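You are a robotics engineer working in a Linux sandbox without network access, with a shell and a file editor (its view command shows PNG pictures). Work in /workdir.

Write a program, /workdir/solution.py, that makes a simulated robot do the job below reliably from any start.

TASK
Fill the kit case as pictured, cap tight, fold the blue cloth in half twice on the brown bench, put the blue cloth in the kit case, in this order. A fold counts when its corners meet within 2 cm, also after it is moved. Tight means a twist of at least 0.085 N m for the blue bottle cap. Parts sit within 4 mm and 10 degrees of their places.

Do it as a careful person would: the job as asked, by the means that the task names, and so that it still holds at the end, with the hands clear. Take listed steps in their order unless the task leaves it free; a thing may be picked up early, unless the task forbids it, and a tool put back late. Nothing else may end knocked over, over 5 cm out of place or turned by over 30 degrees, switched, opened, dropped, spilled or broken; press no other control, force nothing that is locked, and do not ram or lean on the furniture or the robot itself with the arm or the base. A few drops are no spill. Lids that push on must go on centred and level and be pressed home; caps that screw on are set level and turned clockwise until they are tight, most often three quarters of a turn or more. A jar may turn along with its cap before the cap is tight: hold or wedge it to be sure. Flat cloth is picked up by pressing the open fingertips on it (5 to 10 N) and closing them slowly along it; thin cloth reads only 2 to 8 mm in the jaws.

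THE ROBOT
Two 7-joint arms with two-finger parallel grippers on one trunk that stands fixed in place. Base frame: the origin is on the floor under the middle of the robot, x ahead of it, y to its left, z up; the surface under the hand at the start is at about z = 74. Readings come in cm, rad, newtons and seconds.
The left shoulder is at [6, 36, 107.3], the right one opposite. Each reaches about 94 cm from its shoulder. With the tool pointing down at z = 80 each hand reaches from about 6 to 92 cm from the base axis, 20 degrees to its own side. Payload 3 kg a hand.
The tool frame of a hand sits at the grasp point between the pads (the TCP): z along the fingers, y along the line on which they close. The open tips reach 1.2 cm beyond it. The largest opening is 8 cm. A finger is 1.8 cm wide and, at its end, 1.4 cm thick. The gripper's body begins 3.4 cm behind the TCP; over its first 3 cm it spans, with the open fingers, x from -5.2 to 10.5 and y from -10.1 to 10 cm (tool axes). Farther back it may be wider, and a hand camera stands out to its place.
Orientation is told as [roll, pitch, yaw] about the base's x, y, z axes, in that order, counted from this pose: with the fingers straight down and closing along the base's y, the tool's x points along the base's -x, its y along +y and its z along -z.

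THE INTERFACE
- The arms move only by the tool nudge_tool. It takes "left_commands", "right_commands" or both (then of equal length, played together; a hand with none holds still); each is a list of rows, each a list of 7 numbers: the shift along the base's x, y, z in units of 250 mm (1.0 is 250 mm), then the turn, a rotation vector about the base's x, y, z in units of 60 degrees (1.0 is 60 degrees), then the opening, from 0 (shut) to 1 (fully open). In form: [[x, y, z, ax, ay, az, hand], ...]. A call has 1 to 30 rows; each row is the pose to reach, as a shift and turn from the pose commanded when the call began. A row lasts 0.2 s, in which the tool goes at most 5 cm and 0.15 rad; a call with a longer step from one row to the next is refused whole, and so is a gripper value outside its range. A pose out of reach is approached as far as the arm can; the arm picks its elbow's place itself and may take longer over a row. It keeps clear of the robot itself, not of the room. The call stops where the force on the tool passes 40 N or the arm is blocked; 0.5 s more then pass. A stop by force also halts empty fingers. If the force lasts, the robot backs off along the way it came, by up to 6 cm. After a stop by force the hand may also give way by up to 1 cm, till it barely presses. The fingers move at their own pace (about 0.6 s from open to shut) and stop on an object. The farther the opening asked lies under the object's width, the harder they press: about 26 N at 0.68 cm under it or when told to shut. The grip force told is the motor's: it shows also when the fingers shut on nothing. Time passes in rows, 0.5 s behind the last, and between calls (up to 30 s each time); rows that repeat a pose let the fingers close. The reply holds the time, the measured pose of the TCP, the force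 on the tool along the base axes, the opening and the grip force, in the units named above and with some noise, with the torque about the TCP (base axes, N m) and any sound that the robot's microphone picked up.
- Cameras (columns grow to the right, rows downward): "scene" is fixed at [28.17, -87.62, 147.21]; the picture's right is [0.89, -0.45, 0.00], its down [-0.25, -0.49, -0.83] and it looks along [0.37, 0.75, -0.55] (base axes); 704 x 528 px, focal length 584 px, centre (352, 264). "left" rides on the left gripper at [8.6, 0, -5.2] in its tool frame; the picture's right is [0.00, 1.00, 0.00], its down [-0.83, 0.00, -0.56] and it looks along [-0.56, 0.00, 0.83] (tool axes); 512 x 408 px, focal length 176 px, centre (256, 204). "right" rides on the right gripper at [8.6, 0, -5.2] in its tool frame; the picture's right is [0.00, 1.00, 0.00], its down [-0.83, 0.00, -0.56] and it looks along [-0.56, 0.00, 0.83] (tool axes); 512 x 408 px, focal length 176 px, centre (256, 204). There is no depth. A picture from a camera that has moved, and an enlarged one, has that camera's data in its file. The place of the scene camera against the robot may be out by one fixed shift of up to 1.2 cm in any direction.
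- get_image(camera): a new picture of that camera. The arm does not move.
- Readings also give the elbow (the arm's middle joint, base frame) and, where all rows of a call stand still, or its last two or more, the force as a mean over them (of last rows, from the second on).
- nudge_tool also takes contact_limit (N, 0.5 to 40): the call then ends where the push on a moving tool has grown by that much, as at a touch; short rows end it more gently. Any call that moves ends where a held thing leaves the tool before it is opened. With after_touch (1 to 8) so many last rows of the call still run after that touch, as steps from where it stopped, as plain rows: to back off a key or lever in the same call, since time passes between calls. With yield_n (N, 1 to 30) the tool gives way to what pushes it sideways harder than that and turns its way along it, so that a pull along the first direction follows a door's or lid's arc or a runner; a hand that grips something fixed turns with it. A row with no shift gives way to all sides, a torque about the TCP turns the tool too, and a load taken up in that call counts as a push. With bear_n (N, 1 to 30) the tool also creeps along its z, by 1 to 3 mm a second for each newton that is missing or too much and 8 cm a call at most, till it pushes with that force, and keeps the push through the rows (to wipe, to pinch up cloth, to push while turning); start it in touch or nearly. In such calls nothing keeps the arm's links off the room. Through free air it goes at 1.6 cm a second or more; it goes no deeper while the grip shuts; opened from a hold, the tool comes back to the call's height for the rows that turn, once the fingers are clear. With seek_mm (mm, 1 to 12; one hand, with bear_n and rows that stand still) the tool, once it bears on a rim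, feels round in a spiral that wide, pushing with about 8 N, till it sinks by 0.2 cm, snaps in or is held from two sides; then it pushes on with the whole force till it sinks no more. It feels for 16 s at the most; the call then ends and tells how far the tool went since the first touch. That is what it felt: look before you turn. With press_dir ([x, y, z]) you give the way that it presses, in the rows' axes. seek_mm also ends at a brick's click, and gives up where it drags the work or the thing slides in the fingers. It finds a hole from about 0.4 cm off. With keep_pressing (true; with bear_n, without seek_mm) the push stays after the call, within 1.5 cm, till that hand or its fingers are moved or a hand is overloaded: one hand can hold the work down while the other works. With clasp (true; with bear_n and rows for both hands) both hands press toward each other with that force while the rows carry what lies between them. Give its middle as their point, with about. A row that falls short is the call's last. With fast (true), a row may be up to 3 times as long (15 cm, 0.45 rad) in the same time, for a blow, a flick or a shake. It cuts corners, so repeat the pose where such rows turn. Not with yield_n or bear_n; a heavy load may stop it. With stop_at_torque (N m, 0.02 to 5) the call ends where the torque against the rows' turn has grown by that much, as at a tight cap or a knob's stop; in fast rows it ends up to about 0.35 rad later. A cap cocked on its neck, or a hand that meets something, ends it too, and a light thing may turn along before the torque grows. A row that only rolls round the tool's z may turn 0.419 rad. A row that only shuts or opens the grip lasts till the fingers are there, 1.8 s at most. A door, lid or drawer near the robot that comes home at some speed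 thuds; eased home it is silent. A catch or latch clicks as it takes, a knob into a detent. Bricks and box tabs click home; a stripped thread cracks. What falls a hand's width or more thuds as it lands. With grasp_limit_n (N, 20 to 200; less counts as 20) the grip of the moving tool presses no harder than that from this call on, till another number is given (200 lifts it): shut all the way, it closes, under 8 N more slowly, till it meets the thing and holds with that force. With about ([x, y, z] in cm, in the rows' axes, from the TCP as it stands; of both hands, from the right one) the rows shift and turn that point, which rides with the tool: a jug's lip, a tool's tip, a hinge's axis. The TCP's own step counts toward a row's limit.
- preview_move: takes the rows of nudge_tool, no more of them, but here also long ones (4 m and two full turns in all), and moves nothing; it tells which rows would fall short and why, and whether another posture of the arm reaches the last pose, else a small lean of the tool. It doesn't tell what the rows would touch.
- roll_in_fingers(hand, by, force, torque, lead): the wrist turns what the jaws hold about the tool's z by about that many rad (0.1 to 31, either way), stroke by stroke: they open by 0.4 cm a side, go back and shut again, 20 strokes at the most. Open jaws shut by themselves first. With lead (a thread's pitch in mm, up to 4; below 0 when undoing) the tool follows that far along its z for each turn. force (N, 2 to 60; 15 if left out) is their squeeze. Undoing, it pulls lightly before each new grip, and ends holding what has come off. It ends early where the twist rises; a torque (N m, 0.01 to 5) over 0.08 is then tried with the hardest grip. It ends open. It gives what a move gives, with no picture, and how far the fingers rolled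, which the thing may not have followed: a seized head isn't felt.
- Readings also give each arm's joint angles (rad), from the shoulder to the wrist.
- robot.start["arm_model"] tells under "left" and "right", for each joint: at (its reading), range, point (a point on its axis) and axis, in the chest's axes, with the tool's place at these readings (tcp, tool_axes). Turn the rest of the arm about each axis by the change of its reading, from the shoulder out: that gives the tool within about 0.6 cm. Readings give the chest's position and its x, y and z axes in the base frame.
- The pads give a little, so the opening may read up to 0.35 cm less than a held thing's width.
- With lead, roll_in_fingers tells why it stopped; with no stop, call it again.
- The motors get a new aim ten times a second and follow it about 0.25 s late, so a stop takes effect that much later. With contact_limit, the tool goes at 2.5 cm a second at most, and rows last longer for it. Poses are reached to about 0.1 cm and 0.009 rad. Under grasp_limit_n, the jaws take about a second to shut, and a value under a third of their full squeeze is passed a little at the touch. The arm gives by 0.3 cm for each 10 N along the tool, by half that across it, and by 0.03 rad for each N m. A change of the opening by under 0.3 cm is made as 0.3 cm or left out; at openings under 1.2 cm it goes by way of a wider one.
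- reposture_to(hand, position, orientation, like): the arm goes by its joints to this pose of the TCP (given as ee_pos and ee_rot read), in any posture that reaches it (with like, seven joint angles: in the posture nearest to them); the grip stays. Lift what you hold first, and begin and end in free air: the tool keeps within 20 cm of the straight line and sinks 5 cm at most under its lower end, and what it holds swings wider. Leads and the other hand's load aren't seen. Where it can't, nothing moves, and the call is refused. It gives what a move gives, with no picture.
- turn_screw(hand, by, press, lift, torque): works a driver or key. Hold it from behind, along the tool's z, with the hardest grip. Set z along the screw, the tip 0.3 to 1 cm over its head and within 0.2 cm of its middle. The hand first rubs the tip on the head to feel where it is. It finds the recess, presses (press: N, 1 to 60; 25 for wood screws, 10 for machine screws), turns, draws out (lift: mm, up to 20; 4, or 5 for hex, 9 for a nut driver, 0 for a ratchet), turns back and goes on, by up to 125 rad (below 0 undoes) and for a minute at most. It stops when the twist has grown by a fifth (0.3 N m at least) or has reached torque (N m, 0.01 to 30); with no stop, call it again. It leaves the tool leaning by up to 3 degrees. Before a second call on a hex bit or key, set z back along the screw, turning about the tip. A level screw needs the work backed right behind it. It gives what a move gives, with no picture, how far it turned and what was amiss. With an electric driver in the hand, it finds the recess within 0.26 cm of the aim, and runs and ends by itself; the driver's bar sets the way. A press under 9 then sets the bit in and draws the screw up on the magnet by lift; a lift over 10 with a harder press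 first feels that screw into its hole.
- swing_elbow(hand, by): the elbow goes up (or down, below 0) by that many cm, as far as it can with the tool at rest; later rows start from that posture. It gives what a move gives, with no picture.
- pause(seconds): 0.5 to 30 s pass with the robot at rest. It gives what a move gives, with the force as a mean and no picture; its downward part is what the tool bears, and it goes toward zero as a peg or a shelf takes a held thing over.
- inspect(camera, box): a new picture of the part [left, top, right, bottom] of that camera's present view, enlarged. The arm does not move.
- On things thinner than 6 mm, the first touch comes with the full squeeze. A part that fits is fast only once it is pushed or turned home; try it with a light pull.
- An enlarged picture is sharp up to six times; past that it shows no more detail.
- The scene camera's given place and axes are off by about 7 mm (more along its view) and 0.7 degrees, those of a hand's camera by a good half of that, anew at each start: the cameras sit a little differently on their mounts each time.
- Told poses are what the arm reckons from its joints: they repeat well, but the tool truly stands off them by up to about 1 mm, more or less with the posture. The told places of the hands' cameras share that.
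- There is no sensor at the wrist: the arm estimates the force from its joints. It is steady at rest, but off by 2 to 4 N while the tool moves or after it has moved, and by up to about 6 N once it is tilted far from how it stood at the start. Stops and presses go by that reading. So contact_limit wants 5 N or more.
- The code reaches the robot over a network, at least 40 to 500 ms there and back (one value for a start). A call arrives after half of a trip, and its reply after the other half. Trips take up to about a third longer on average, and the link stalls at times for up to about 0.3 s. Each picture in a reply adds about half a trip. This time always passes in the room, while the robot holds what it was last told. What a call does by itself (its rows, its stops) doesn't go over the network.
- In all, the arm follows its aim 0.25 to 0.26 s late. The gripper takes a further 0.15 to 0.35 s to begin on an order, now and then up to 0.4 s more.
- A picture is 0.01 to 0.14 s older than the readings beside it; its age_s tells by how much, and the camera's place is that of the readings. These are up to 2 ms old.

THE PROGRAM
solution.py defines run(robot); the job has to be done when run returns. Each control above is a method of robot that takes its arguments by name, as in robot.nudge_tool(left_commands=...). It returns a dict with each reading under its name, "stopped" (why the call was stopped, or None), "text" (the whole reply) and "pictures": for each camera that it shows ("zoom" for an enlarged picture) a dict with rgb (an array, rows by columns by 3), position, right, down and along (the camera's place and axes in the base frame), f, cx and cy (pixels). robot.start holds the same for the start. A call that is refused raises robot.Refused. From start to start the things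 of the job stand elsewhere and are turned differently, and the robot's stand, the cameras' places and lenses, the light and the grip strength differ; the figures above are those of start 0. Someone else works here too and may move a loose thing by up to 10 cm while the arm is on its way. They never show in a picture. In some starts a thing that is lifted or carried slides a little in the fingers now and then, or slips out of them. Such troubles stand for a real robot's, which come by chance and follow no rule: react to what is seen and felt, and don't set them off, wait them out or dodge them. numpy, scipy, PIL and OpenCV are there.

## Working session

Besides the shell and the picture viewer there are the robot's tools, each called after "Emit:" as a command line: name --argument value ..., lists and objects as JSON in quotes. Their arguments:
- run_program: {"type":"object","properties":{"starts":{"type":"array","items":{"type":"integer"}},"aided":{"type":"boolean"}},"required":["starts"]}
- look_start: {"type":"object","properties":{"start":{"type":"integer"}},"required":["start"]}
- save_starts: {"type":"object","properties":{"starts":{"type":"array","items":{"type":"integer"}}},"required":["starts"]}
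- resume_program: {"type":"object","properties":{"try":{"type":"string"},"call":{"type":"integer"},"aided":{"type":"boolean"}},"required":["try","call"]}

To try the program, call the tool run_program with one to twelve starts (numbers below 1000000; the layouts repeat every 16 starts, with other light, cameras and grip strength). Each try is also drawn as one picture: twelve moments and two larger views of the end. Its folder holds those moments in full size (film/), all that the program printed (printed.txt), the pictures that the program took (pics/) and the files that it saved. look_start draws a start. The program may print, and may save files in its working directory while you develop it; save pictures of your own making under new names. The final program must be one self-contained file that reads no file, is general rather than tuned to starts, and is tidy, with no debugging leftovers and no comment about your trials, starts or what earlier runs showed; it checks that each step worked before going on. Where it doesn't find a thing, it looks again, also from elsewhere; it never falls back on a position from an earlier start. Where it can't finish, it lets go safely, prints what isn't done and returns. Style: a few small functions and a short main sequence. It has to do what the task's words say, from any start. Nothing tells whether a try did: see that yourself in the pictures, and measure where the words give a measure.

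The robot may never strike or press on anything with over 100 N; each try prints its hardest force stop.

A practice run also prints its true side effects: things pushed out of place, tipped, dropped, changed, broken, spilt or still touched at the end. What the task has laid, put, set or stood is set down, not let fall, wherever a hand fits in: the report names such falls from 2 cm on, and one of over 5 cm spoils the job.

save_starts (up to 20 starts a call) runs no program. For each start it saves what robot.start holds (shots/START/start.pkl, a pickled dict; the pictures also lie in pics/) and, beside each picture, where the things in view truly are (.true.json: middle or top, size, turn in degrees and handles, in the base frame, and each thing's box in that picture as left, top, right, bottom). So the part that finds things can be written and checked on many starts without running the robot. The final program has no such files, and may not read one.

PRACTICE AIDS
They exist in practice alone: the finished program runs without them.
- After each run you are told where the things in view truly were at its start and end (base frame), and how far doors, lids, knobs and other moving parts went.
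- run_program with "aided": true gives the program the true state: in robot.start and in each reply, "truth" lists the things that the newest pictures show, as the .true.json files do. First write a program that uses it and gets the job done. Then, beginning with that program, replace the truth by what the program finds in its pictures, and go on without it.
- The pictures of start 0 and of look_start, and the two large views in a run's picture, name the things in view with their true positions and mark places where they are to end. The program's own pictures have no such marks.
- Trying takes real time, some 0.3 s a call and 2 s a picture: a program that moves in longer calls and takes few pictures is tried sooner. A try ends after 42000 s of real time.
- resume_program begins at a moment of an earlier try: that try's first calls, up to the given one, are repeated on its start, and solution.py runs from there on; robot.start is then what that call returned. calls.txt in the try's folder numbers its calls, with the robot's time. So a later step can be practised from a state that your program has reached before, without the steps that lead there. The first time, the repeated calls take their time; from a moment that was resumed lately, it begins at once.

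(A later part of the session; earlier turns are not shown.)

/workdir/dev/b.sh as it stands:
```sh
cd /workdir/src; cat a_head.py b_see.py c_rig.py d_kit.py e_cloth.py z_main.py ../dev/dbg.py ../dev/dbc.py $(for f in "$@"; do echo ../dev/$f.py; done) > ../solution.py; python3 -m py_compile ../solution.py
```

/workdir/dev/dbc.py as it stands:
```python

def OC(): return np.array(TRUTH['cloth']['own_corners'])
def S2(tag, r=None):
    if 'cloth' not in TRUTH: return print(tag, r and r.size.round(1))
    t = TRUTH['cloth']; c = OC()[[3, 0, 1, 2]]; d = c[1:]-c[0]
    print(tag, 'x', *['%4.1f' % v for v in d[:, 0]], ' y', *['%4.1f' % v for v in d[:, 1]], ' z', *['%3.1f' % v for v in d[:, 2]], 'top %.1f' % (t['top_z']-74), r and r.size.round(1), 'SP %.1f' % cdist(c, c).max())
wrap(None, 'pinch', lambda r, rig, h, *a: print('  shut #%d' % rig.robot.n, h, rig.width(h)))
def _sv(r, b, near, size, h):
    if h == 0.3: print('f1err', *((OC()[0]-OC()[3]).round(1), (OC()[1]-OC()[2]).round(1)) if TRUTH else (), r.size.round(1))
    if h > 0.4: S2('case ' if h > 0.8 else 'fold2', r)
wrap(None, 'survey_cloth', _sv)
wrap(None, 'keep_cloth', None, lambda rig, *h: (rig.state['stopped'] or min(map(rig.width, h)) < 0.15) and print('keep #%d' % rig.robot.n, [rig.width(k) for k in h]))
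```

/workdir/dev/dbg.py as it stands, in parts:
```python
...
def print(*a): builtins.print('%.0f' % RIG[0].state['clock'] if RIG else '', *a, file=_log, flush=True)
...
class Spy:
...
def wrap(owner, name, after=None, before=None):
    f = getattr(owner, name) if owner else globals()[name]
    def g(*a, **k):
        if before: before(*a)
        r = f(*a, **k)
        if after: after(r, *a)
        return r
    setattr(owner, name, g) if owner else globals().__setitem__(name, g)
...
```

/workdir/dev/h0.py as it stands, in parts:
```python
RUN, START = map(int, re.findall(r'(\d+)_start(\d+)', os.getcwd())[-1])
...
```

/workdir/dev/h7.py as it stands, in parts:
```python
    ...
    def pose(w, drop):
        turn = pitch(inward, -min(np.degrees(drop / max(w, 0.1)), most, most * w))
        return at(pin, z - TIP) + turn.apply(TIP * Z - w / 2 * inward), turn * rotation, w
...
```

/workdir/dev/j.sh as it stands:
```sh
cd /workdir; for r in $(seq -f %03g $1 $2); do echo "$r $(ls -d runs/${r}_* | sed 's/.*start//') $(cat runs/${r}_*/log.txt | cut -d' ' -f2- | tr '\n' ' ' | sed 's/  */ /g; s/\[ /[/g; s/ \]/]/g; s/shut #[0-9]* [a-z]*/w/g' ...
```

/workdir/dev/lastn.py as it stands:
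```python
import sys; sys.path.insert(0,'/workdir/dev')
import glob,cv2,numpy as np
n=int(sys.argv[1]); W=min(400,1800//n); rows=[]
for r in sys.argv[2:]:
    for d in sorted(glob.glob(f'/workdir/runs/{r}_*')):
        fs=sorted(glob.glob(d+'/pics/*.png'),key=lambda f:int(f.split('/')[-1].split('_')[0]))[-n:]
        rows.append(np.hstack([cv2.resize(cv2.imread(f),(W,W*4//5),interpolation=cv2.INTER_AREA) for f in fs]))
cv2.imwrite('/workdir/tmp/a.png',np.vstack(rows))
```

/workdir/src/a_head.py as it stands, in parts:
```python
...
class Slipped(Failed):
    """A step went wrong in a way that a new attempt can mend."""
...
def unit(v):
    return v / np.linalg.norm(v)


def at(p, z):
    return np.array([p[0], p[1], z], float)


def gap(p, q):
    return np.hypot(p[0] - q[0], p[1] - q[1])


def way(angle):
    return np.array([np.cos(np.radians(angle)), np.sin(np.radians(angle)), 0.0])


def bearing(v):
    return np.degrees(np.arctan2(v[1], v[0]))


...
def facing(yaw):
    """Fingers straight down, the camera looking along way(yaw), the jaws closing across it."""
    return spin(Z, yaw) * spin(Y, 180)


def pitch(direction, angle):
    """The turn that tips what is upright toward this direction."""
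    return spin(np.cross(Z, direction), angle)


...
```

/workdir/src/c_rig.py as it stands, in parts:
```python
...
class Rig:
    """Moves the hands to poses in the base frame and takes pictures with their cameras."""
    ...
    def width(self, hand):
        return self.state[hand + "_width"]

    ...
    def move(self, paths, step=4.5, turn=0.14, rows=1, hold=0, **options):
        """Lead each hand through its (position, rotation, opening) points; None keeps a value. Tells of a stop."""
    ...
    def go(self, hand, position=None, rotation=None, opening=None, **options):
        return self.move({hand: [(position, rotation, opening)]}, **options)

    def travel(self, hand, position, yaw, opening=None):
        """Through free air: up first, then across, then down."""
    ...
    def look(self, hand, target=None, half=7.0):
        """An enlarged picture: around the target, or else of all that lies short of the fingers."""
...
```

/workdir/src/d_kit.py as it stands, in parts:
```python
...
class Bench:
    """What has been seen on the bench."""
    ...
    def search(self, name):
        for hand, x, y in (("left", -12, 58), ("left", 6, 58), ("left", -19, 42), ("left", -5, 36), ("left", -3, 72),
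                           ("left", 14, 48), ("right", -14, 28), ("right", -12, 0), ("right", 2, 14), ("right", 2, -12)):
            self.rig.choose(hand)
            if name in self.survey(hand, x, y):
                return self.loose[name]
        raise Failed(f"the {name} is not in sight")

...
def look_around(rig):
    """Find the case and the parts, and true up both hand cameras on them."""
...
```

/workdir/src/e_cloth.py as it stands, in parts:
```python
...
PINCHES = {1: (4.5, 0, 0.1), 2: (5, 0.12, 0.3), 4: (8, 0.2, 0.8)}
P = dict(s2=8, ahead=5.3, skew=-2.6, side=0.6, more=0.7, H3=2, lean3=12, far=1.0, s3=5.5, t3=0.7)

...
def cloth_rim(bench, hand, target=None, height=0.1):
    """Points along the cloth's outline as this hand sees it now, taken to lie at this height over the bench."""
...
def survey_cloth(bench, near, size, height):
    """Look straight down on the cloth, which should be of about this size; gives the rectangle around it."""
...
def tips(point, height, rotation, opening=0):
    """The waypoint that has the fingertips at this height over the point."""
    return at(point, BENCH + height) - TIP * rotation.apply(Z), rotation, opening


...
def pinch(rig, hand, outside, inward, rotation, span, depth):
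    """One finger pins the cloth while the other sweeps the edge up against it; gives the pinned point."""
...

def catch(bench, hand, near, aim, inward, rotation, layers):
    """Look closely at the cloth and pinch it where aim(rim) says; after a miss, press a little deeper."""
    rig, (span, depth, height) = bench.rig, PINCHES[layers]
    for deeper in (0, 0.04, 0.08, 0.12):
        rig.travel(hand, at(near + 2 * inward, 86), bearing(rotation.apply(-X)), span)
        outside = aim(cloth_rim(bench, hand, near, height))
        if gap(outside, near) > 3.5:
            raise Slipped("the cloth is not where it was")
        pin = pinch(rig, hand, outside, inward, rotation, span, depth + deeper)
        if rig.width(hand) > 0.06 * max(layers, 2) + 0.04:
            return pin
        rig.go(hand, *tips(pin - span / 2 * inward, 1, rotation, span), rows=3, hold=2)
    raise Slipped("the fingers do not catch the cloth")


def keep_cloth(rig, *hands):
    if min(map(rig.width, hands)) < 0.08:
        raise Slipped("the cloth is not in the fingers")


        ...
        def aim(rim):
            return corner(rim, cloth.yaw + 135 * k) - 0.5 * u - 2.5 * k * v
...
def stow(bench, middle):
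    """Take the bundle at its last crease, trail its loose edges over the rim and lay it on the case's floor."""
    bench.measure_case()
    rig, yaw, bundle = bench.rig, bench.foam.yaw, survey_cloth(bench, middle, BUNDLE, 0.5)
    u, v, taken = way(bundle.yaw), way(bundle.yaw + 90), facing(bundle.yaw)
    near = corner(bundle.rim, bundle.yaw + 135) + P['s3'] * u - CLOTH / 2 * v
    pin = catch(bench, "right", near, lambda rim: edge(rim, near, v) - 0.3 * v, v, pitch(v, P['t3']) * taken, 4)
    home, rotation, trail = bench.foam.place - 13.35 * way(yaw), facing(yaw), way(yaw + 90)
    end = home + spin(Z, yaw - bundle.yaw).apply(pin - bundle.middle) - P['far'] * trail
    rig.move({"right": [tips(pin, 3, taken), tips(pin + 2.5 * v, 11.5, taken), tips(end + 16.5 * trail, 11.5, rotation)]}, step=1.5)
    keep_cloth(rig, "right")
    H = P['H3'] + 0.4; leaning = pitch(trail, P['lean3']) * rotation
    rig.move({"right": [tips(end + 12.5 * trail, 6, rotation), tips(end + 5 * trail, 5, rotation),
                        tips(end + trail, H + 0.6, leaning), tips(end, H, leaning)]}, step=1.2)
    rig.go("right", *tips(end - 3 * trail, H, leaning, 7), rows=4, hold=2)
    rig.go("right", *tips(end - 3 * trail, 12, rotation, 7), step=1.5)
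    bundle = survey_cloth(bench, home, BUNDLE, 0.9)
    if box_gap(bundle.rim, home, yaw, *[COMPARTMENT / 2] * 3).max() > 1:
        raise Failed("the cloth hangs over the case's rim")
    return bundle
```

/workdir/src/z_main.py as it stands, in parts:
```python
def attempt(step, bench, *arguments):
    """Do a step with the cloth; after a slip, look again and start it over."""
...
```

View /workdir/tmp/a.png

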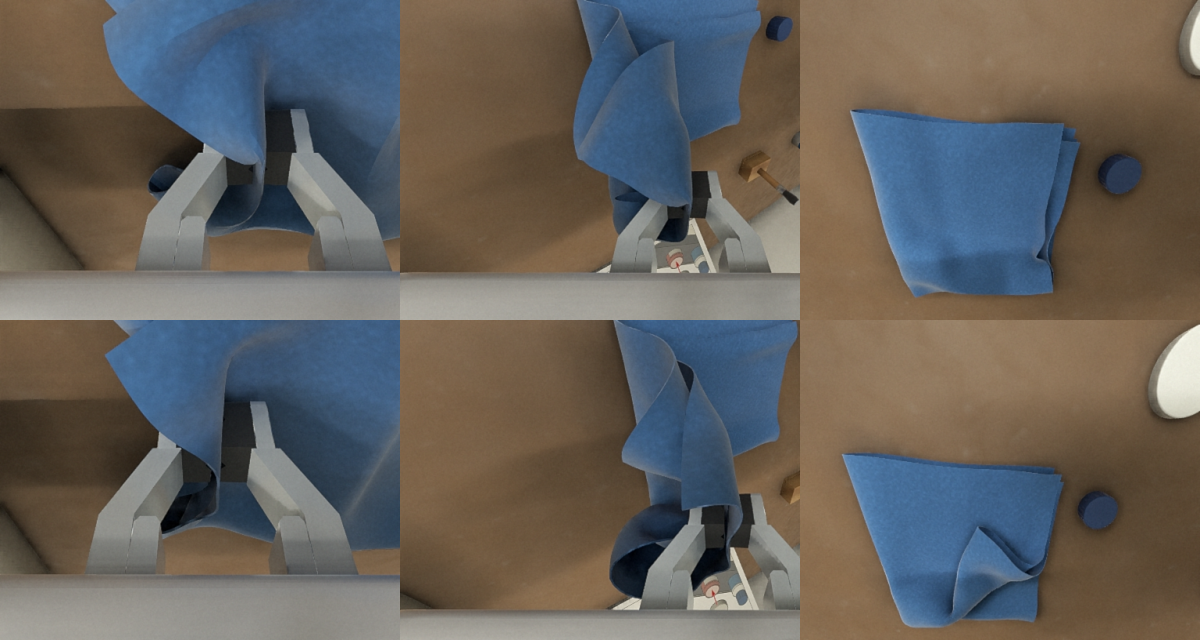

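```bash
cd /workdir; cat > dev/h9.py <<'E'

def peek(rig, tag):
    rig.look('right', rig.pose('right')[0] - 2 * Z, 12)
    c = OC()[[3, 0, 1, 2]]; print(tag, *(c[1:] - c[0]).T, 'SP %.1f' % cdist(c, c).max())
def run(robot):
    rig = Rig(robot); bench = Bench(rig); rig.aim['right'] = (*rig.pose('right'), 0); p, R = rig.pose('right')
    more, tilt = [(1.3, -1), (1.3, -1), (0, -1), (0, -1)][(RUN - 90) % 4]; rig.look('right', p - 2 * X, 7)
    v = unit(at(R.apply(Y), 0)); u = np.cross(v, Z); taken = facing(bearing(u))
    rig.go('right', *tips(p - 4 * v, 1, R, 8), rows=3, hold=2)
    pin = pinch(rig, 'right', p - (8 - more) * v, v, pitch(v, tilt) * taken, 8, 0.2); rig.look('right', p - 2 * X, 7); S2('pinched')
    home, rotation, trail = at({7: (36, -27), 12: (46, -37)}[START], 74), facing(0), Y
    end = home - 2.4 * X - (1 - more) * Y; L = -more
    R = lambda a: pitch(trail, a) * rotation
    rig.move({"right": [tips(pin, 3, taken), tips(pin + 2.5 * v, 11.5, taken)]}, step=1.5)
    rig.move({"right": [tips(end + (16.5 + L) * trail, 11.5 + L, R(60))]}, step=1.5); peek(rig, 'lean')
    rig.move({"right": [tips(end + (14 + L) * trail, 8, R(45)), tips(end + (12.5 + L) * trail, 6, R(35)), tips(end + 5 * trail, 5, R(30)), tips(end + trail, 3, R(15)), tips(end, 2.4, R(12))]}, step=1.2)
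    rig.go("right", *tips(end - 3 * trail, 2.4, R(12), 7), rows=4, hold=2)
    rig.go("right", *tips(end - 3 * trail, 12, rotation, 7), step=1.5); peek(rig, 'free')
E
sh dev/b.sh m h0 h9
```

```text
(no output)
```

Emit:
resume_program --try "082_start12" --call 96 --aided true

```text
start 12: the program ran to its end; ended at 270 s after 17 calls; force stops 0; side effects: none; picture: runs/090_start12/film.png
truly, at the start (base frame, cm): silver dip bottle middle [64.6, 27.9, 77.6], turned -18.0 degrees; red polish pot middle [48.7, 21.5, 76.1], turned 161.0 degrees; round brush middle [70.7, 20.5, 79.2], turned 67.0 degrees; blue bottle cap middle [58.5, 32.6, 74.8], turned -101.0 degrees; white pot lid middle [44.9, 28.4, 74.5], turned -148.0 degrees; blue cloth middle [49.7, -7.0, 74.0], its own corners [[31.3, 5.4, 74.1], [37.2, -24.3, 74.1], [67.1, -18.9, 74.1], [61.2, 10.8, 74.1]], 100% lying open; brown bench top [64.0, -7.0, 74.0], turned -90.0 degrees; kit case top [46.0, -37.0, 74.4], turned -90.0 degrees; brush block middle [70.7, 20.5, 75.2], turned -113.0 degrees; care kit leaflet middle [84.4, -12.3, 87.3], turned -87.0 degrees; kit case middle [49.0, -37.0, 75.5], turned -90.0 degrees
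truly, at the end (base frame, cm): silver dip bottle middle [64.6, 27.9, 77.6], turned -18.0 degrees; red polish pot middle [48.7, 21.5, 76.1], turned 161.0 degrees; round brush middle [70.7, 20.5, 79.2], turned 67.0 degrees; blue bottle cap middle [58.5, 32.6, 74.8], turned -101.0 degrees; white pot lid middle [44.9, 28.4, 74.5], turned -148.0 degrees; blue cloth middle [45.3, -34.8, 75.5], its own corners [[39.1, -27.6, 74.5], [37.9, -27.3, 74.9], [37.0, -30.0, 74.7], [40.0, -28.0, 74.5]], 25% lying open; brown bench top [64.0, -7.0, 74.0], turned -90.0 degrees; kit case top [46.0, -37.0, 74.4], turned -90.0 degrees; kit case middle [49.0, -37.0, 75.5], turned -90.0 degrees
```

Emit:
resume_program --try "082_start7" --call 122 --aided true

```text
start 7: the program ran to its end; ended at 301 s after 17 calls; force stops 0; side effects: none; picture: runs/091_start7/film.png
truly, at the start (base frame, cm): silver dip bottle middle [37.9, 48.3, 77.6], turned 138.0 degrees; red polish pot middle [33.7, 35.4, 76.1], turned 39.0 degrees; round brush middle [59.0, 23.6, 79.2], turned 81.0 degrees; blue bottle cap middle [48.4, 21.5, 74.8], turned -63.0 degrees; white pot lid middle [31.5, 24.7, 74.5], turned -101.0 degrees; blue cloth middle [36.0, 3.5, 74.0], its own corners [[19.8, 18.6, 74.1], [20.9, -11.6, 74.1], [51.3, -11.0, 74.1], [50.1, 19.2, 74.1]], 100% lying open; brown bench top [54.0, 3.0, 74.0], turned -90.0 degrees; kit case top [36.0, -27.0, 74.4], turned -90.0 degrees; care kit leaflet middle [76.8, -5.4, 87.3], turned -91.0 degrees; brush block middle [59.0, 23.6, 75.2], turned -99.0 degrees; kit case middle [39.0, -27.0, 75.5], turned -90.0 degrees
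truly, at the end (base frame, cm): silver dip bottle middle [37.9, 48.3, 77.6], turned 138.0 degrees; red polish pot middle [33.7, 35.4, 76.1], turned 39.0 degrees; round brush middle [59.0, 23.6, 79.2], turned 81.0 degrees; blue bottle cap middle [48.4, 21.5, 74.8], turned -63.0 degrees; white pot lid middle [31.5, 25.0, 74.5], turned -96.0 degrees; blue cloth middle [35.3, -24.3, 75.4], its own corners [[28.8, -17.1, 74.5], [28.5, -17.1, 74.5], [27.8, -18.4, 74.9], [31.0, -16.8, 74.5]], 24% lying open; brown bench top [54.0, 3.0, 74.0], turned -90.0 degrees; kit case top [36.0, -27.0, 74.4], turned -90.0 degrees; kit case middle [39.0, -27.0, 75.5], turned -90.0 degrees
```

```bash
cd /workdir; sh dev/j.sh 90 91; python3 dev/lastn.py 4 090 091
```

```text
090 12  w 0.32 pinched x 0.2 -0.3 -1.8 y 0.8 1.7 -1.1 z 0.0 0.5 0.4 top 4.9 None SP 3.2 lean [-1. -2.9 -1.9] [1.3 6.3 5.4] [-0.4 -0.5 0.9] SP 7.0 free [-0.9 -2.1 -3.] [0.4 0.7 -2.] [0. 0.4 0.2] SP 3.6 
091 7  w 0.29 pinched x 0.3 -0.5 -1.4 y 0.8 0.2 -0.4 z 0.0 0.0 1.6 top 4.4 None SP 2.6 lean [-2. -2.2 -2.4] [2.6 2.8 3.1] [0. 0. 1.3] SP 4.1 free [-2.2 -2.5 -3.2] [-0.3 -0.3 -1.6] [0. 0. 0.4] SP 3.6 
```

View /workdir/tmp/a.png

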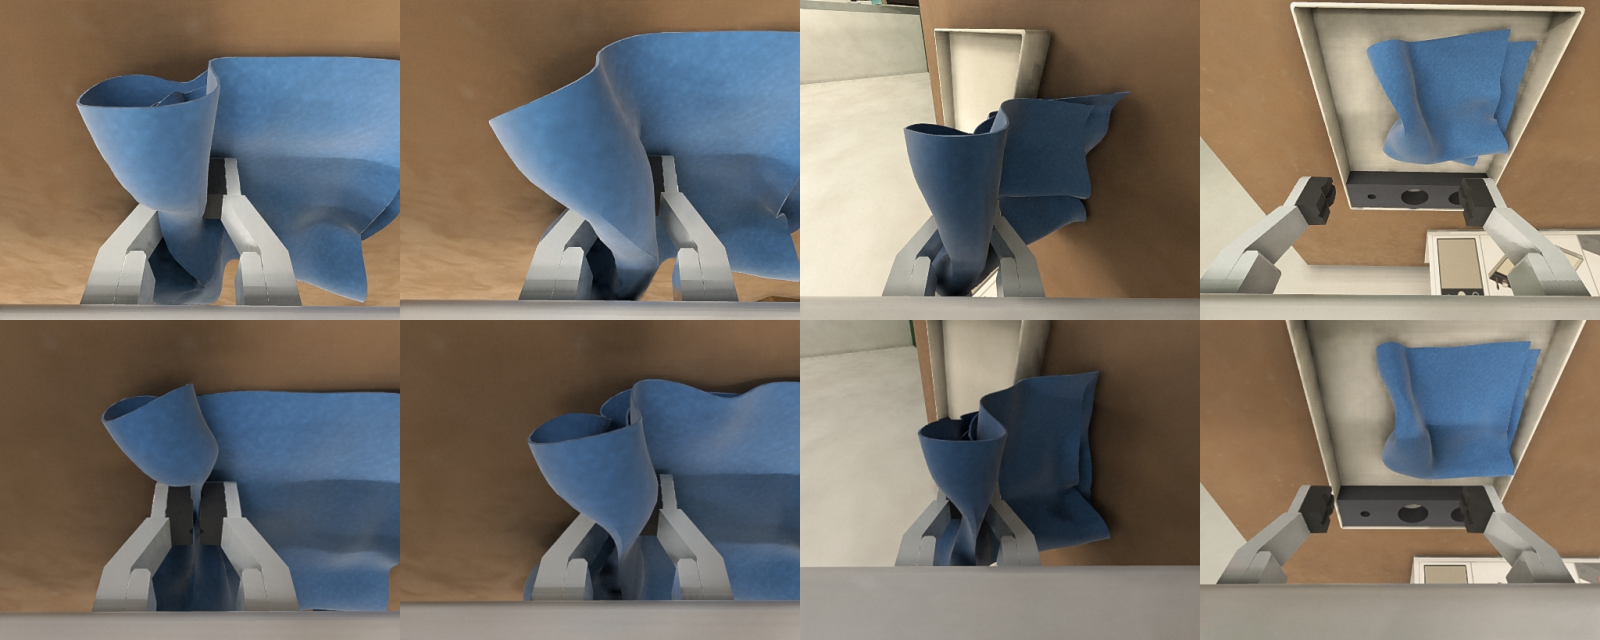

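```bash
cd /workdir; cat dev/sub.py; cat > tmp/ed.py <<'E'
import re
p='/workdir/src/e_cloth.py'; s=open(p).read()
def rep(a,b):
    global s
    assert s.count(a)==1,a; s=s.replace(a,b)
i=s.index('def catch('); j=s.index('def keep_cloth')
s=s[:i]+'''def catch(bench, hand, near, aim, inward, rotation, layers):
    """Look closely at the cloth and pinch it where aim(rim) says: deeper after a miss, wider if a kink jams the jaws."""
    rig, (span, depth, height) = bench.rig, PINCHES[layers]
    for deeper in (0, 0.04, 0.08, 0.12):
        rig.travel(hand, at(near + 2 * inward, 86), bearing(rotation.apply(-X)), span)
        outside = aim(cloth_rim(bench, hand, near, height))
        if gap(outside, near) > 3.5:
            raise Slipped("the cloth is not where it was")
        pin = pinch(rig, hand, outside, inward, rotation, span, depth + deeper)
        if rig.width(hand) > P['jam'] and span < 7:
            rig.go(hand, *tips(pin - span / 2 * inward, 1, rotation, span), rows=3, hold=2)
            pin = pinch(rig, hand, outside, inward, rotation, span + 1.2, depth + deeper)
        if rig.width(hand) > 0.16:
            return pin
        rig.go(hand, *tips(pin - span / 2 * inward, 1, rotation, span), rows=3, hold=2)
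    raise Slipped("the fingers do not catch the cloth")


'''+s[j:]
i=s.index('    rig.move({"right": [tips(pin, 3, taken)'); j=s.index('    bundle = survey_cloth(bench, home')
s=s[:i]+'''
    def over(behind, height, lean, opening=0):
        return tips(end + behind * trail, height, pitch(trail, min(lean, P['lean3'])) * facing(yaw), opening)

    rig.move({"right": [tips(pin, 3, taken), tips(pin + 2.5 * v, 11.5, taken), over(16.5, 11.5, 60)]}, step=1.5)
    keep_cloth(rig, "right")
    rig.move({"right": [over(14, 8, 45), over(12.5, 6, 35), over(5, 5, 30), over(1, 3, 15), over(0, 2.4, 12)]}, step=1.2)
    rig.go("right", *over(-3, 2.4, 12, 7), rows=4, hold=2)
    rig.go("right", *over(-3, 12, 0, 7), step=1.5)
'''+s[j:]
rep("home, rotation, trail = bench.foam.place - 13.35 * way(yaw), facing(yaw), way(yaw + 90)","home, trail = bench.foam.place - 13.35 * way(yaw), way(yaw + 90)")
rep("more=0.7, H3=2, lean3=12, far=1.0, s3=5.5, t3=0.7","more=0.5, lean3=60, far=1.0, s3=4.5, t3=0.7, jam=0.7")
open(p,'w').write(s)
E
python3 tmp/ed.py; cat > dev/v.py <<'E'

VS = [dict(sp2=5), dict(sp2=6.2)]
def run(robot):
    rig = Rig(robot); bench = look_around(rig)
    v = VS[VAR % len(VS)]; P.update(v); v and print('variant', v)
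    PINCHES[2] = (P.get('sp2', 5), *PINCHES[2][1:])
    try: attempt(stow, bench, attempt(fold_leftward, bench, attempt(fold_toward_robot, bench)))
    except Failed as e: print('FAILED', e)
def _pk(r, b, h, near, aim, inward, rot, layers):
    if layers > 1: b.rig.look(h, r - 2 * X, 7)
    if layers == 4: S2('pinched')
wrap(None, 'catch', _pk)
E
sh dev/b.sh v; cat > dev/d2.py <<'E'
import sys,glob,re,numpy as np
def P(l): 
    m=re.search(r' x (.*) y (.*) z (.*) top (\S+) .*SP (\S+)',l); return [np.array(g.split(),float) for g in m.groups()]
f=lambda a:' '.join('%d'%round(10*v) for v in a)
for run in sys.argv[1:]:
  rows=[]
  for d in glob.glob(f'/workdir/runs/{run}_*'):
    L=open(d+'/log.txt').read().split('\n'); v=''.join(l.split('variant')[1] for l in L if 'variant' in l).replace("'",'').replace(' ','')
    S=[l for l in L if ' SP ' in l]; C=[l for l in S if 'case' in l]; B=[l for l in S if 'fold2' in l]; Q=[l for l in S if 'pinched' in l]; sh=[l.split()[-1] for l in L if '  shut' in l]
    if not C or not B: rows.append(f"{v} {d.split('start')[1]} -- {sh}"); continue
    b,c=P(B[-1]),P(C[-1]); q=P(Q[-1]) if Q else b; k=[i for i,l in enumerate(L) if 'f1err' in l][0]; sh=[l.split()[-1] for l in L[k:] if '  shut' in l]
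    rows.append(f"{v} {d.split('start')[1]} B {f(b[0])}|{f(b[1])} ={b[4][0]} dP {f(q[0]-b[0])}|{f(q[1]-b[1])} C {f(c[0])}|{f(c[1])} ={c[4][0]} w{' '.join(sh)}")
  print('\n'.join(sorted(rows)))
E
```

```text
def sub(f, a, b):
    f='/workdir/'+f; s=open(f).read(); assert s.count(a)==1, (f, a, s.count(a)); open(f,'w').write(s.replace(a,b))
def between(f, a, b, new):
    f='/workdir/'+f; s=open(f).read(); i=s.index(a); j=s.index(b,i) if b else len(s); open(f,'w').write(s[:i]+new+s[j:])
```

Emit:
run_program --starts '[0,3,4,7,10,12,17,19,21,28,30,31]' --aided true

```text
start 0: the program ran to its end; ended at 239 s after 105 calls; force stops 0; side effects: none; picture: runs/092_start0/film.png
truly, at the start (base frame, cm): silver dip bottle middle [71.6, 45.4, 77.6], turned 162.0 degrees; red polish pot middle [42.6, 40.7, 76.1], turned 57.0 degrees; round brush middle [70.7, 36.8, 79.2], turned 89.0 degrees; blue bottle cap middle [42.3, 31.1, 74.8], turned 29.0 degrees; white pot lid middle [52.6, 33.1, 74.5], turned 79.0 degrees; blue cloth middle [51.8, 6.5, 74.0], its own corners [[35.5, 21.6, 74.1], [36.8, -8.7, 74.1], [67.1, -8.0, 74.1], [65.9, 22.2, 74.1]], 100% lying open; brown bench top [64.0, 8.0, 74.0], turned -90.0 degrees; kit case top [46.0, -22.0, 74.4], turned -90.0 degrees; brush block middle [70.7, 36.8, 75.2], turned -91.0 degrees; kit case middle [49.0, -22.0, 75.5], turned -90.0 degrees
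truly, at the end (base frame, cm): silver dip bottle middle [71.6, 45.4, 77.6], turned 162.0 degrees; red polish pot middle [42.6, 40.7, 76.1], turned 57.0 degrees; round brush middle [70.7, 36.8, 79.2], turned 89.0 degrees; blue bottle cap middle [42.3, 31.1, 74.8], turned 29.0 degrees; white pot lid middle [52.6, 33.1, 74.5], turned 79.0 degrees; blue cloth middle [45.8, -20.9, 75.5], its own corners [[38.1, -15.1, 74.5], [38.5, -15.0, 75.1], [38.9, -15.7, 75.3], [39.0, -15.0, 74.5]], 23% lying open; brown bench top [64.0, 8.0, 74.0], turned -90.0 degrees; kit case top [46.0, -22.0, 74.4], turned -90.0 degrees; kit case middle [49.0, -22.0, 75.5], turned -90.0 degrees; care kit leaflet middle [84.4, -3.9, 87.3], turned -85.0 degrees; brush block middle [70.7, 36.8, 75.2], turned -91.0 degrees

start 3: the program ran to its end; ended at 258 s after 118 calls; force stops 0; side effects: none; picture: runs/092_start3/film.png
truly, at the start (base frame, cm): silver dip bottle middle [39.7, 26.0, 77.6], turned 147.0 degrees; red polish pot middle [69.7, 16.2, 76.2], turned 85.0 degrees; round brush middle [51.9, 34.2, 79.2], turned 119.0 degrees; blue bottle cap middle [64.9, 40.7, 74.8], turned 70.0 degrees; white pot lid middle [40.7, 39.1, 74.5], turned 68.0 degrees; blue cloth middle [57.2, 5.3, 74.0], its own corners [[40.7, 20.2, 74.1], [42.4, -10.1, 74.1], [72.7, -9.0, 74.1], [71.1, 21.2, 74.1]], 100% lying open; brown bench top [64.0, 3.0, 74.0], turned -90.0 degrees; kit case top [46.0, -27.0, 74.4], turned -90.0 degrees; brush block middle [51.9, 34.2, 75.2], turned -61.0 degrees; kit case middle [49.0, -27.0, 75.5], turned -90.0 degrees
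truly, at the end (base frame, cm): silver dip bottle middle [39.7, 26.1, 77.6], turned 147.0 degrees; red polish pot middle [62.7, 15.0, 76.1], turned 83.0 degrees; round brush middle [51.9, 34.2, 79.2], turned 119.0 degrees; blue bottle cap middle [64.9, 40.7, 74.8], turned 70.0 degrees; white pot lid middle [40.7, 39.1, 74.5], turned 68.0 degrees; blue cloth middle [45.8, -26.5, 75.3], its own corners [[37.7, -21.0, 74.5], [38.0, -21.3, 75.8], [37.7, -22.2, 75.4], [38.7, -21.0, 74.5]], 23% lying open; brown bench top [64.0, 3.0, 74.0], turned -90.0 degrees; kit case top [46.0, -27.0, 74.4], turned -90.0 degrees; kit case middle [49.0, -27.0, 75.5], turned -90.0 degrees; brush block middle [51.9, 34.2, 75.2], turned -61.0 degrees; care kit leaflet middle [83.7, -9.0, 87.3], turned -94.0 degrees

start 4: the program ran to its end; ended at 225 s after 106 calls; force stops 0; side effects: none; picture: runs/092_start4/film.png
truly, at the start (base frame, cm): silver dip bottle middle [42.5, 38.1, 77.6], turned -62.0 degrees; red polish pot middle [51.6, 26.2, 76.1], turned -141.0 degrees; round brush middle [58.8, 34.0, 79.2], turned 97.0 degrees; blue bottle cap middle [57.8, 27.0, 74.8], turned -94.0 degrees; white pot lid middle [41.2, 30.8, 74.5], turned 141.0 degrees; blue cloth middle [49.1, 2.2, 74.0], its own corners [[33.4, 17.9, 74.1], [33.5, -12.3, 74.1], [63.8, -12.9, 74.1], [63.8, 17.4, 74.1]], 100% lying open; brown bench top [64.0, 3.0, 74.0], turned -90.0 degrees; kit case top [46.0, -27.0, 74.4], turned -90.0 degrees; brush block middle [58.8, 34.0, 75.2], turned -83.0 degrees; kit case middle [49.0, -27.0, 75.5], turned -90.0 degrees; care kit leaflet middle [85.4, 14.3, 87.3], turned -95.0 degrees
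truly, at the end (base frame, cm): silver dip bottle middle [42.5, 38.1, 77.6], turned -62.0 degrees; red polish pot middle [51.6, 26.2, 76.1], turned -141.0 degrees; round brush middle [58.8, 34.0, 79.2], turned 97.0 degrees; blue bottle cap middle [57.8, 27.0, 74.8], turned -94.0 degrees; white pot lid middle [41.2, 30.8, 74.5], turned 141.0 degrees; blue cloth middle [45.5, -26.1, 75.3], its own corners [[37.7, -20.2, 74.7], [38.0, -20.3, 75.2], [38.2, -21.0, 75.2], [38.6, -19.9, 74.5]], 23% lying open; brown bench top [64.0, 3.0, 74.0], turned -90.0 degrees; kit case top [46.0, -27.0, 74.4], turned -90.0 degrees; kit case middle [49.0, -27.0, 75.5], turned -90.0 degrees; brush block middle [58.8, 34.0, 75.2], turned -83.0 degrees

start 7: the program ran to its end; ended at 278 s after 126 calls; force stops 0; side effects: none; picture: runs/092_start7/film.png
truly, at the start (base frame, cm): silver dip bottle middle [37.9, 48.3, 77.6], turned 138.0 degrees; red polish pot middle [33.7, 35.4, 76.1], turned 39.0 degrees; round brush middle [59.0, 23.6, 79.2], turned 81.0 degrees; blue bottle cap middle [48.4, 21.5, 74.8], turned -63.0 degrees; white pot lid middle [31.5, 24.7, 74.5], turned -101.0 degrees; blue cloth middle [36.0, 3.5, 74.0], its own corners [[19.8, 18.6, 74.1], [20.9, -11.6, 74.1], [51.3, -11.0, 74.1], [50.1, 19.2, 74.1]], 100% lying open; brown bench top [54.0, 3.0, 74.0], turned -90.0 degrees; kit case top [36.0, -27.0, 74.4], turned -90.0 degrees; care kit leaflet middle [76.8, -5.4, 87.3], turned -91.0 degrees; brush block middle [59.0, 23.6, 75.2], turned -99.0 degrees; kit case middle [39.0, -27.0, 75.5], turned -90.0 degrees
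truly, at the end (base frame, cm): silver dip bottle middle [37.9, 48.3, 77.6], turned 138.0 degrees; red polish pot middle [33.7, 35.4, 76.1], turned 39.0 degrees; round brush middle [59.0, 23.6, 79.2], turned 81.0 degrees; blue bottle cap middle [48.4, 21.5, 74.8], turned -63.0 degrees; white pot lid middle [31.5, 24.7, 74.5], turned -101.0 degrees; blue cloth middle [35.4, -27.7, 75.1], its own corners [[27.1, -21.9, 74.6], [27.4, -21.9, 75.2], [27.7, -23.2, 75.3], [28.2, -21.6, 74.5]], 23% lying open; brown bench top [54.0, 3.0, 74.0], turned -90.0 degrees; kit case top [36.0, -27.0, 74.4], turned -90.0 degrees; kit case middle [39.0, -27.0, 75.5], turned -90.0 degrees; care kit leaflet middle [76.8, -5.4, 87.3], turned -91.0 degrees

start 10: the program ran to its end; ended at 295 s after 116 calls; force stops 0; side effects: none; picture: runs/092_start10/film.png
truly, at the start (base frame, cm): silver dip bottle middle [39.0, 36.8, 77.6], turned -144.0 degrees; red polish pot middle [48.9, 32.5, 76.1], turned -74.0 degrees; round brush middle [51.5, 39.3, 79.2], turned 96.0 degrees; blue bottle cap middle [42.9, 53.5, 74.8], turned 52.0 degrees; white pot lid middle [35.7, 28.7, 74.5], turned -115.0 degrees; blue cloth middle [53.0, 6.7, 74.0], its own corners [[36.9, 22.0, 74.1], [37.7, -8.2, 74.1], [68.1, -8.0, 74.1], [67.3, 22.2, 74.1]], 100% lying open; brown bench top [64.0, 8.0, 74.0], turned -90.0 degrees; kit case top [46.0, -22.0, 74.4], turned -90.0 degrees; brush block middle [51.5, 39.3, 75.2], turned -84.0 degrees; kit case middle [49.0, -22.0, 75.5], turned -90.0 degrees
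truly, at the end (base frame, cm): silver dip bottle middle [39.0, 36.8, 77.6], turned -144.0 degrees; red polish pot middle [48.9, 32.5, 76.1], turned -74.0 degrees; round brush middle [51.5, 39.3, 79.2], turned 96.0 degrees; blue bottle cap middle [42.9, 53.5, 74.8], turned 52.0 degrees; white pot lid middle [35.7, 28.7, 74.5], turned -115.0 degrees; blue cloth middle [45.3, -21.7, 75.5], its own corners [[36.2, -16.5, 74.5], [38.5, -15.7, 75.3], [38.5, -18.1, 75.3], [37.1, -16.2, 74.5]], 23% lying open; brown bench top [64.0, 8.0, 74.0], turned -90.0 degrees; kit case top [46.0, -22.0, 74.4], turned -90.0 degrees; kit case middle [49.0, -22.0, 75.5], turned -90.0 degrees; brush block middle [51.5, 39.3, 75.2], turned -84.0 degrees

start 12: the program ran to its end; ended at 283 s after 119 calls; force stops 0; side effects: none; picture: runs/092_start12/film.png
truly, at the start (base frame, cm): silver dip bottle middle [64.6, 27.9, 77.6], turned -18.0 degrees; red polish pot middle [48.7, 21.5, 76.1], turned 161.0 degrees; round brush middle [70.7, 20.5, 79.2], turned 67.0 degrees; blue bottle cap middle [58.5, 32.6, 74.8], turned -101.0 degrees; white pot lid middle [44.9, 28.4, 74.5], turned -148.0 degrees; blue cloth middle [49.7, -7.0, 74.0], its own corners [[31.3, 5.4, 74.1], [37.2, -24.3, 74.1], [67.1, -18.9, 74.1], [61.2, 10.8, 74.1]], 100% lying open; brown bench top [64.0, -7.0, 74.0], turned -90.0 degrees; kit case top [46.0, -37.0, 74.4], turned -90.0 degrees; brush block middle [70.7, 20.5, 75.2], turned -113.0 degrees; care kit leaflet middle [84.4, -12.3, 87.3], turned -87.0 degrees; kit case middle [49.0, -37.0, 75.5], turned -90.0 degrees
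truly, at the end (base frame, cm): silver dip bottle middle [64.6, 27.9, 77.6], turned -18.0 degrees; red polish pot middle [48.7, 21.5, 76.1], turned 161.0 degrees; round brush middle [70.7, 20.5, 79.2], turned 67.0 degrees; blue bottle cap middle [58.5, 32.6, 74.8], turned -101.0 degrees; white pot lid middle [44.9, 28.4, 74.5], turned -148.0 degrees; blue cloth middle [45.8, -36.2, 75.4], its own corners [[38.0, -30.5, 74.6], [38.4, -30.3, 75.4], [38.9, -31.1, 75.3], [38.4, -30.4, 74.5]], 22% lying open; brown bench top [64.0, -7.0, 74.0], turned -90.0 degrees; kit case top [46.0, -37.0, 74.4], turned -90.0 degrees; kit case middle [49.0, -37.0, 75.5], turned -90.0 degrees; care kit leaflet middle [84.4, -12.3, 87.3], turned -87.0 degrees

start 17: the program ran to its end; ended at 252 s after 126 calls; force stops 0; side effects: none; picture: runs/092_start17/film.png
truly, at the start (base frame, cm): silver dip bottle middle [55.4, 30.1, 77.6], turned 78.0 degrees; red polish pot middle [65.5, 22.0, 76.1], turned 85.0 degrees; round brush middle [71.9, 18.4, 79.2], turned 70.0 degrees; blue bottle cap middle [52.2, 22.5, 74.8], turned 43.0 degrees; white pot lid middle [76.3, 31.2, 74.5], turned -166.0 degrees; blue cloth middle [60.6, -1.2, 74.0], its own corners [[44.3, 13.9, 74.1], [45.5, -16.3, 74.1], [75.9, -15.7, 74.1], [74.7, 14.5, 74.1]], 100% lying open; brown bench top [79.0, -2.0, 74.0], turned -90.0 degrees; kit case top [61.0, -32.0, 74.4], turned -90.0 degrees; kit case middle [64.0, -32.0, 75.5], turned -90.0 degrees; brush block middle [71.9, 18.4, 75.2], turned -110.0 degrees; care kit leaflet middle [99.2, -2.7, 87.3], turned -89.0 degrees
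truly, at the end (base frame, cm): silver dip bottle middle [55.4, 30.1, 77.6], turned 78.0 degrees; red polish pot middle [65.5, 22.0, 76.1], turned 85.0 degrees; round brush middle [71.9, 18.4, 79.2], turned 70.0 degrees; blue bottle cap middle [52.2, 22.5, 74.8], turned 43.0 degrees; white pot lid middle [76.3, 31.2, 74.5], turned -166.0 degrees; blue cloth middle [60.3, -30.1, 75.2], its own corners [[50.8, -24.2, 74.7], [52.8, -25.3, 75.5], [54.3, -26.5, 75.3], [52.7, -21.8, 74.5]], 26% lying open; brown bench top [79.0, -2.0, 74.0], turned -90.0 degrees; kit case top [61.0, -32.0, 74.4], turned -90.0 degrees; kit case middle [64.0, -32.0, 75.5], turned -90.0 degrees

start 19: the program ran to its end; ended at 278 s after 118 calls; force stops 1, the hardest at 40 N; side effects: none; picture: runs/092_start19/film.png
truly, at the start (base frame, cm): silver dip bottle middle [39.7, 26.0, 77.6], turned 147.0 degrees; red polish pot middle [69.7, 16.3, 76.2], turned 85.0 degrees; round brush middle [51.9, 34.3, 79.2], turned 119.0 degrees; blue bottle cap middle [64.9, 40.7, 74.8], turned 70.0 degrees; white pot lid middle [40.7, 39.2, 74.5], turned 68.0 degrees; blue cloth middle [57.2, 5.3, 74.0], its own corners [[40.7, 20.2, 74.1], [42.4, -10.0, 74.1], [72.7, -9.0, 74.1], [71.1, 21.2, 74.1]], 100% lying open; brown bench top [64.0, 3.0, 74.0], turned -90.0 degrees; kit case top [46.0, -27.0, 74.4], turned -90.0 degrees; kit case middle [49.0, -27.0, 75.5], turned -90.0 degrees; brush block middle [51.9, 34.3, 75.2], turned -61.0 degrees; care kit leaflet middle [83.7, -9.0, 87.3], turned -94.0 degrees
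truly, at the end (base frame, cm): silver dip bottle middle [39.7, 26.0, 77.6], turned 147.0 degrees; red polish pot middle [62.3, 14.8, 76.1], turned 84.0 degrees; round brush middle [51.9, 34.3, 79.2], turned 119.0 degrees; blue bottle cap middle [64.9, 40.7, 74.8], turned 70.0 degrees; white pot lid middle [40.7, 39.2, 74.5], turned 68.0 degrees; blue cloth middle [45.5, -25.8, 75.3], its own corners [[37.6, -20.0, 74.7], [38.6, -19.8, 75.4], [38.8, -20.6, 75.4], [36.7, -20.1, 74.6]], 24% lying open; brown bench top [64.0, 3.0, 74.0], turned -90.0 degrees; kit case top [46.0, -27.0, 74.4], turned -90.0 degrees; kit case middle [49.0, -27.0, 75.5], turned -90.0 degrees; brush block middle [51.9, 34.3, 75.2], turned -61.0 degrees; care kit leaflet middle [83.7, -9.0, 87.3], turned -94.0 degrees

start 21: the program ran to its end; ended at 214 s after 104 calls; force stops 0; side effects: none; picture: runs/092_start21/film.png
truly, at the start (base frame, cm): silver dip bottle middle [51.9, 21.6, 77.6], turned 180.0 degrees; red polish pot middle [71.7, 29.1, 76.1], turned -112.0 degrees; round brush middle [54.9, 28.2, 79.2], turned 83.0 degrees; blue bottle cap middle [68.2, 20.0, 74.8], turned -161.0 degrees; white pot lid middle [49.5, 36.3, 74.5], turned -71.0 degrees; blue cloth middle [60.0, -1.9, 74.0], its own corners [[43.7, 13.2, 74.1], [45.0, -17.1, 74.1], [75.3, -16.3, 74.1], [74.1, 13.9, 74.1]], 100% lying open; brown bench top [69.0, -2.0, 74.0], turned -90.0 degrees; kit case top [51.0, -32.0, 74.4], turned -90.0 degrees; brush block middle [54.9, 28.2, 75.2], turned -97.0 degrees; kit case middle [54.0, -32.0, 75.5], turned -90.0 degrees; care kit leaflet middle [88.3, 3.5, 87.3], turned -96.0 degrees
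truly, at the end (base frame, cm): silver dip bottle middle [51.9, 21.6, 77.6], turned 180.0 degrees; red polish pot middle [71.7, 29.1, 76.1], turned -112.0 degrees; round brush middle [54.9, 28.2, 79.2], turned 83.0 degrees; blue bottle cap middle [68.2, 20.0, 74.8], turned -161.0 degrees; white pot lid middle [49.5, 36.3, 74.5], turned -71.0 degrees; blue cloth middle [49.4, -31.3, 75.3], its own corners [[40.6, -28.5, 74.5], [41.1, -27.9, 74.8], [40.6, -30.3, 75.8], [40.6, -26.4, 74.8]], 24% lying open; brown bench top [69.0, -2.0, 74.0], turned -90.0 degrees; kit case top [51.0, -32.0, 74.4], turned -90.0 degrees; kit case middle [54.0, -32.0, 75.5], turned -90.0 degrees; brush block middle [54.9, 28.2, 75.2], turned -97.0 degrees

start 28: the program ran to its end; ended at 226 s after 106 calls; force stops 0; side effects: none; picture: runs/092_start28/film.png
truly, at the start (base frame, cm): silver dip bottle middle [64.6, 27.8, 77.6], turned -18.0 degrees; red polish pot middle [48.7, 21.5, 76.1], turned 161.0 degrees; round brush middle [70.7, 20.5, 79.2], turned 67.0 degrees; blue bottle cap middle [58.5, 32.6, 74.8], turned -101.0 degrees; white pot lid middle [44.9, 28.4, 74.5], turned -148.0 degrees; blue cloth middle [49.7, -7.0, 74.0], its own corners [[31.3, 5.4, 74.1], [37.2, -24.3, 74.1], [67.1, -18.9, 74.1], [61.2, 10.8, 74.1]], 100% lying open; brown bench top [64.0, -7.0, 74.0], turned -90.0 degrees; kit case top [46.0, -37.0, 74.4], turned -90.0 degrees; care kit leaflet middle [84.4, -12.4, 87.3], turned -87.0 degrees; kit case middle [49.0, -37.0, 75.5], turned -90.0 degrees; brush block middle [70.7, 20.5, 75.2], turned -113.0 degrees
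truly, at the end (base frame, cm): silver dip bottle middle [64.6, 27.8, 77.6], turned -18.0 degrees; red polish pot middle [48.7, 21.5, 76.1], turned 161.0 degrees; round brush middle [70.7, 20.5, 79.2], turned 67.0 degrees; blue bottle cap middle [58.5, 32.6, 74.8], turned -101.0 degrees; white pot lid middle [44.9, 28.4, 74.5], turned -148.0 degrees; blue cloth middle [45.1, -34.9, 75.3], its own corners [[36.7, -29.5, 74.5], [37.3, -29.7, 75.7], [38.2, -31.4, 75.3], [38.6, -26.6, 74.7]], 25% lying open; brown bench top [64.0, -7.0, 74.0], turned -90.0 degrees; kit case top [46.0, -37.0, 74.4], turned -90.0 degrees; kit case middle [49.0, -37.0, 75.5], turned -90.0 degrees; care kit leaflet middle [84.4, -12.4, 87.3], turned -87.0 degrees

start 30: the program ran to its end; ended at 222 s after 117 calls; force stops 0; side effects: none; picture: runs/092_start30/film.png
truly, at the start (base frame, cm): silver dip bottle middle [62.7, 29.0, 77.6], turned -15.0 degrees; red polish pot middle [58.5, 36.8, 76.1], turned 177.0 degrees; round brush middle [51.0, 27.1, 79.2], turned 98.0 degrees; blue bottle cap middle [31.4, 29.9, 74.8], turned -59.0 degrees; white pot lid middle [40.1, 24.7, 74.5], turned -43.0 degrees; blue cloth middle [43.3, 0.8, 74.0], its own corners [[28.4, 17.2, 74.1], [27.0, -13.0, 74.1], [57.3, -15.0, 74.1], [58.7, 15.3, 74.1]], 100% lying open; brown bench top [54.0, -2.0, 74.0], turned -90.0 degrees; kit case top [36.0, -32.0, 74.4], turned -90.0 degrees; brush block middle [51.0, 27.1, 75.2], turned -82.0 degrees; care kit leaflet middle [70.1, -4.0, 87.3], turned -90.0 degrees; kit case middle [39.0, -32.0, 75.5], turned -90.0 degrees
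truly, at the end (base frame, cm): silver dip bottle middle [62.7, 29.0, 77.6], turned -15.0 degrees; red polish pot middle [58.5, 36.8, 76.1], turned 177.0 degrees; round brush middle [51.0, 27.1, 79.2], turned 98.0 degrees; blue bottle cap middle [31.4, 29.9, 74.8], turned -59.0 degrees; white pot lid middle [40.1, 24.7, 74.5], turned -43.0 degrees; blue cloth middle [35.1, -31.2, 75.5], its own corners [[27.4, -25.0, 74.5], [28.3, -25.2, 75.0], [27.3, -28.4, 75.0], [27.4, -25.0, 74.5]], 22% lying open; brown bench top [54.0, -2.0, 74.0], turned -90.0 degrees; kit case top [36.0, -32.0, 74.4], turned -90.0 degrees; kit case middle [39.0, -32.0, 75.5], turned -90.0 degrees; brush block middle [51.0, 27.1, 75.2], turned -82.0 degrees

start 31: the program ran to its end; ended at 218 s after 105 calls; force stops 0; side effects: none; picture: runs/092_start31/film.png
truly, at the start (base frame, cm): silver dip bottle middle [58.3, 35.1, 77.6], turned 6.0 degrees; red polish pot middle [40.8, 33.1, 76.1], turned 111.0 degrees; round brush middle [58.0, 19.9, 79.2], turned 88.0 degrees; blue bottle cap middle [33.4, 16.9, 74.8], turned -130.0 degrees; white pot lid middle [25.6, 20.6, 74.5], turned 136.0 degrees; blue cloth middle [41.8, -2.0, 74.0], its own corners [[24.9, 12.4, 74.1], [27.4, -17.7, 74.1], [57.7, -15.8, 74.1], [55.2, 14.3, 74.1]], 100% lying open; brown bench top [54.0, -2.0, 74.0], turned -90.0 degrees; kit case top [36.0, -32.0, 74.4], turned -90.0 degrees; care kit leaflet middle [73.2, -14.8, 87.3], turned -95.0 degrees; brush block middle [58.0, 19.9, 75.2], turned -92.0 degrees; kit case middle [39.0, -32.0, 75.5], turned -90.0 degrees
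truly, at the end (base frame, cm): silver dip bottle middle [58.3, 35.1, 77.6], turned 6.0 degrees; red polish pot middle [40.8, 33.1, 76.1], turned 111.0 degrees; round brush middle [58.0, 19.9, 79.2], turned 88.0 degrees; blue bottle cap middle [33.4, 16.9, 74.8], turned -130.0 degrees; white pot lid middle [25.6, 20.6, 74.5], turned 136.0 degrees; blue cloth middle [35.5, -31.0, 75.5], its own corners [[27.9, -25.8, 74.5], [28.8, -25.4, 75.4], [29.1, -26.0, 75.4], [27.7, -25.9, 74.5]], 23% lying open; brown bench top [54.0, -2.0, 74.0], turned -90.0 degrees; kit case top [36.0, -32.0, 74.4], turned -90.0 degrees; kit case middle [39.0, -32.0, 75.5], turned -90.0 degrees; care kit leaflet middle [73.2, -14.8, 87.3], turned -95.0 degrees
```

```bash
cd /workdir; python3 dev/d2.py 092
```

```text
{sp2:5} 0 B 0 -2 0|4 8 4 =1.0 dP 0 0 -2|1 1 -6 C -9 -5 -1|-1 0 -7 =1.3 w0.36 0.36
{sp2:5} 10 B -3 12 6|3 3 -18 =2.5 dP -2 -2 -3|1 0 -5 C -9 14 14|-3 5 -19 =2.9 w1.1 0.94 0.46
{sp2:5} 12 B 7 9 13|5 10 10 =1.7 dP 0 -2 -8|-1 -2 -14 C -4 0 5|-1 1 -7 =1.3 w0.97 0.32 0.4
{sp2:5} 3 B -1 -1 -1|0 2 -4 =1.7 dP -1 0 2|-1 1 -3 C -10 -7 -10|0 -3 -12 =1.8 w0.34 0.41
{sp2:5} 4 B 2 5 0|-1 1 -6 =1.1 dP -1 0 -1|0 1 -4 C -9 -6 -4|-3 -4 -11 =1.4 w0.44 0.44
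{sp2:5} 7 B -4 2 9|2 8 -5 =1.6 dP 0 -3 -5|0 -3 -4 C -11 -8 -5|-3 -3 -16 =1.9 w0.95 0.24 0.65
{sp2:6.2} 17 B 2 8 47|11 4 -21 =6.8 dP 0 -3 -21|1 -4 -3 C -19 1 16|-24 -35 -47 =5.0 w1.05 0.28 1.18
{sp2:6.2} 19 B 8 15 12|-1 1 -2 =1.9 dP -1 -2 -3|-1 -1 -8 C 9 19 21|1 3 -5 =2.3 w0.32 0.44
{sp2:6.2} 21 B 4 20 13|0 13 -2 =2.4 dP -6 -9 -18|-5 -5 -24 C 0 5 0|-21 -15 -39 =4.0 w0.25 0.49
{sp2:6.2} 28 B -1 0 1|3 6 -9 =1.5 dP 0 1 -7|1 -1 -14 C -19 -13 -4|-29 -31 -48 =4.9 w0.29 0.35
{sp2:6.2} 30 -- ['0.2', '0.17', '0.29', '0.64']
{sp2:6.2} 31 B 7 6 0|1 1 -12 =1.7 dP 0 0 -1|1 1 1 C 2 11 14|1 5 -1 =1.7 w0.27 0.42
```

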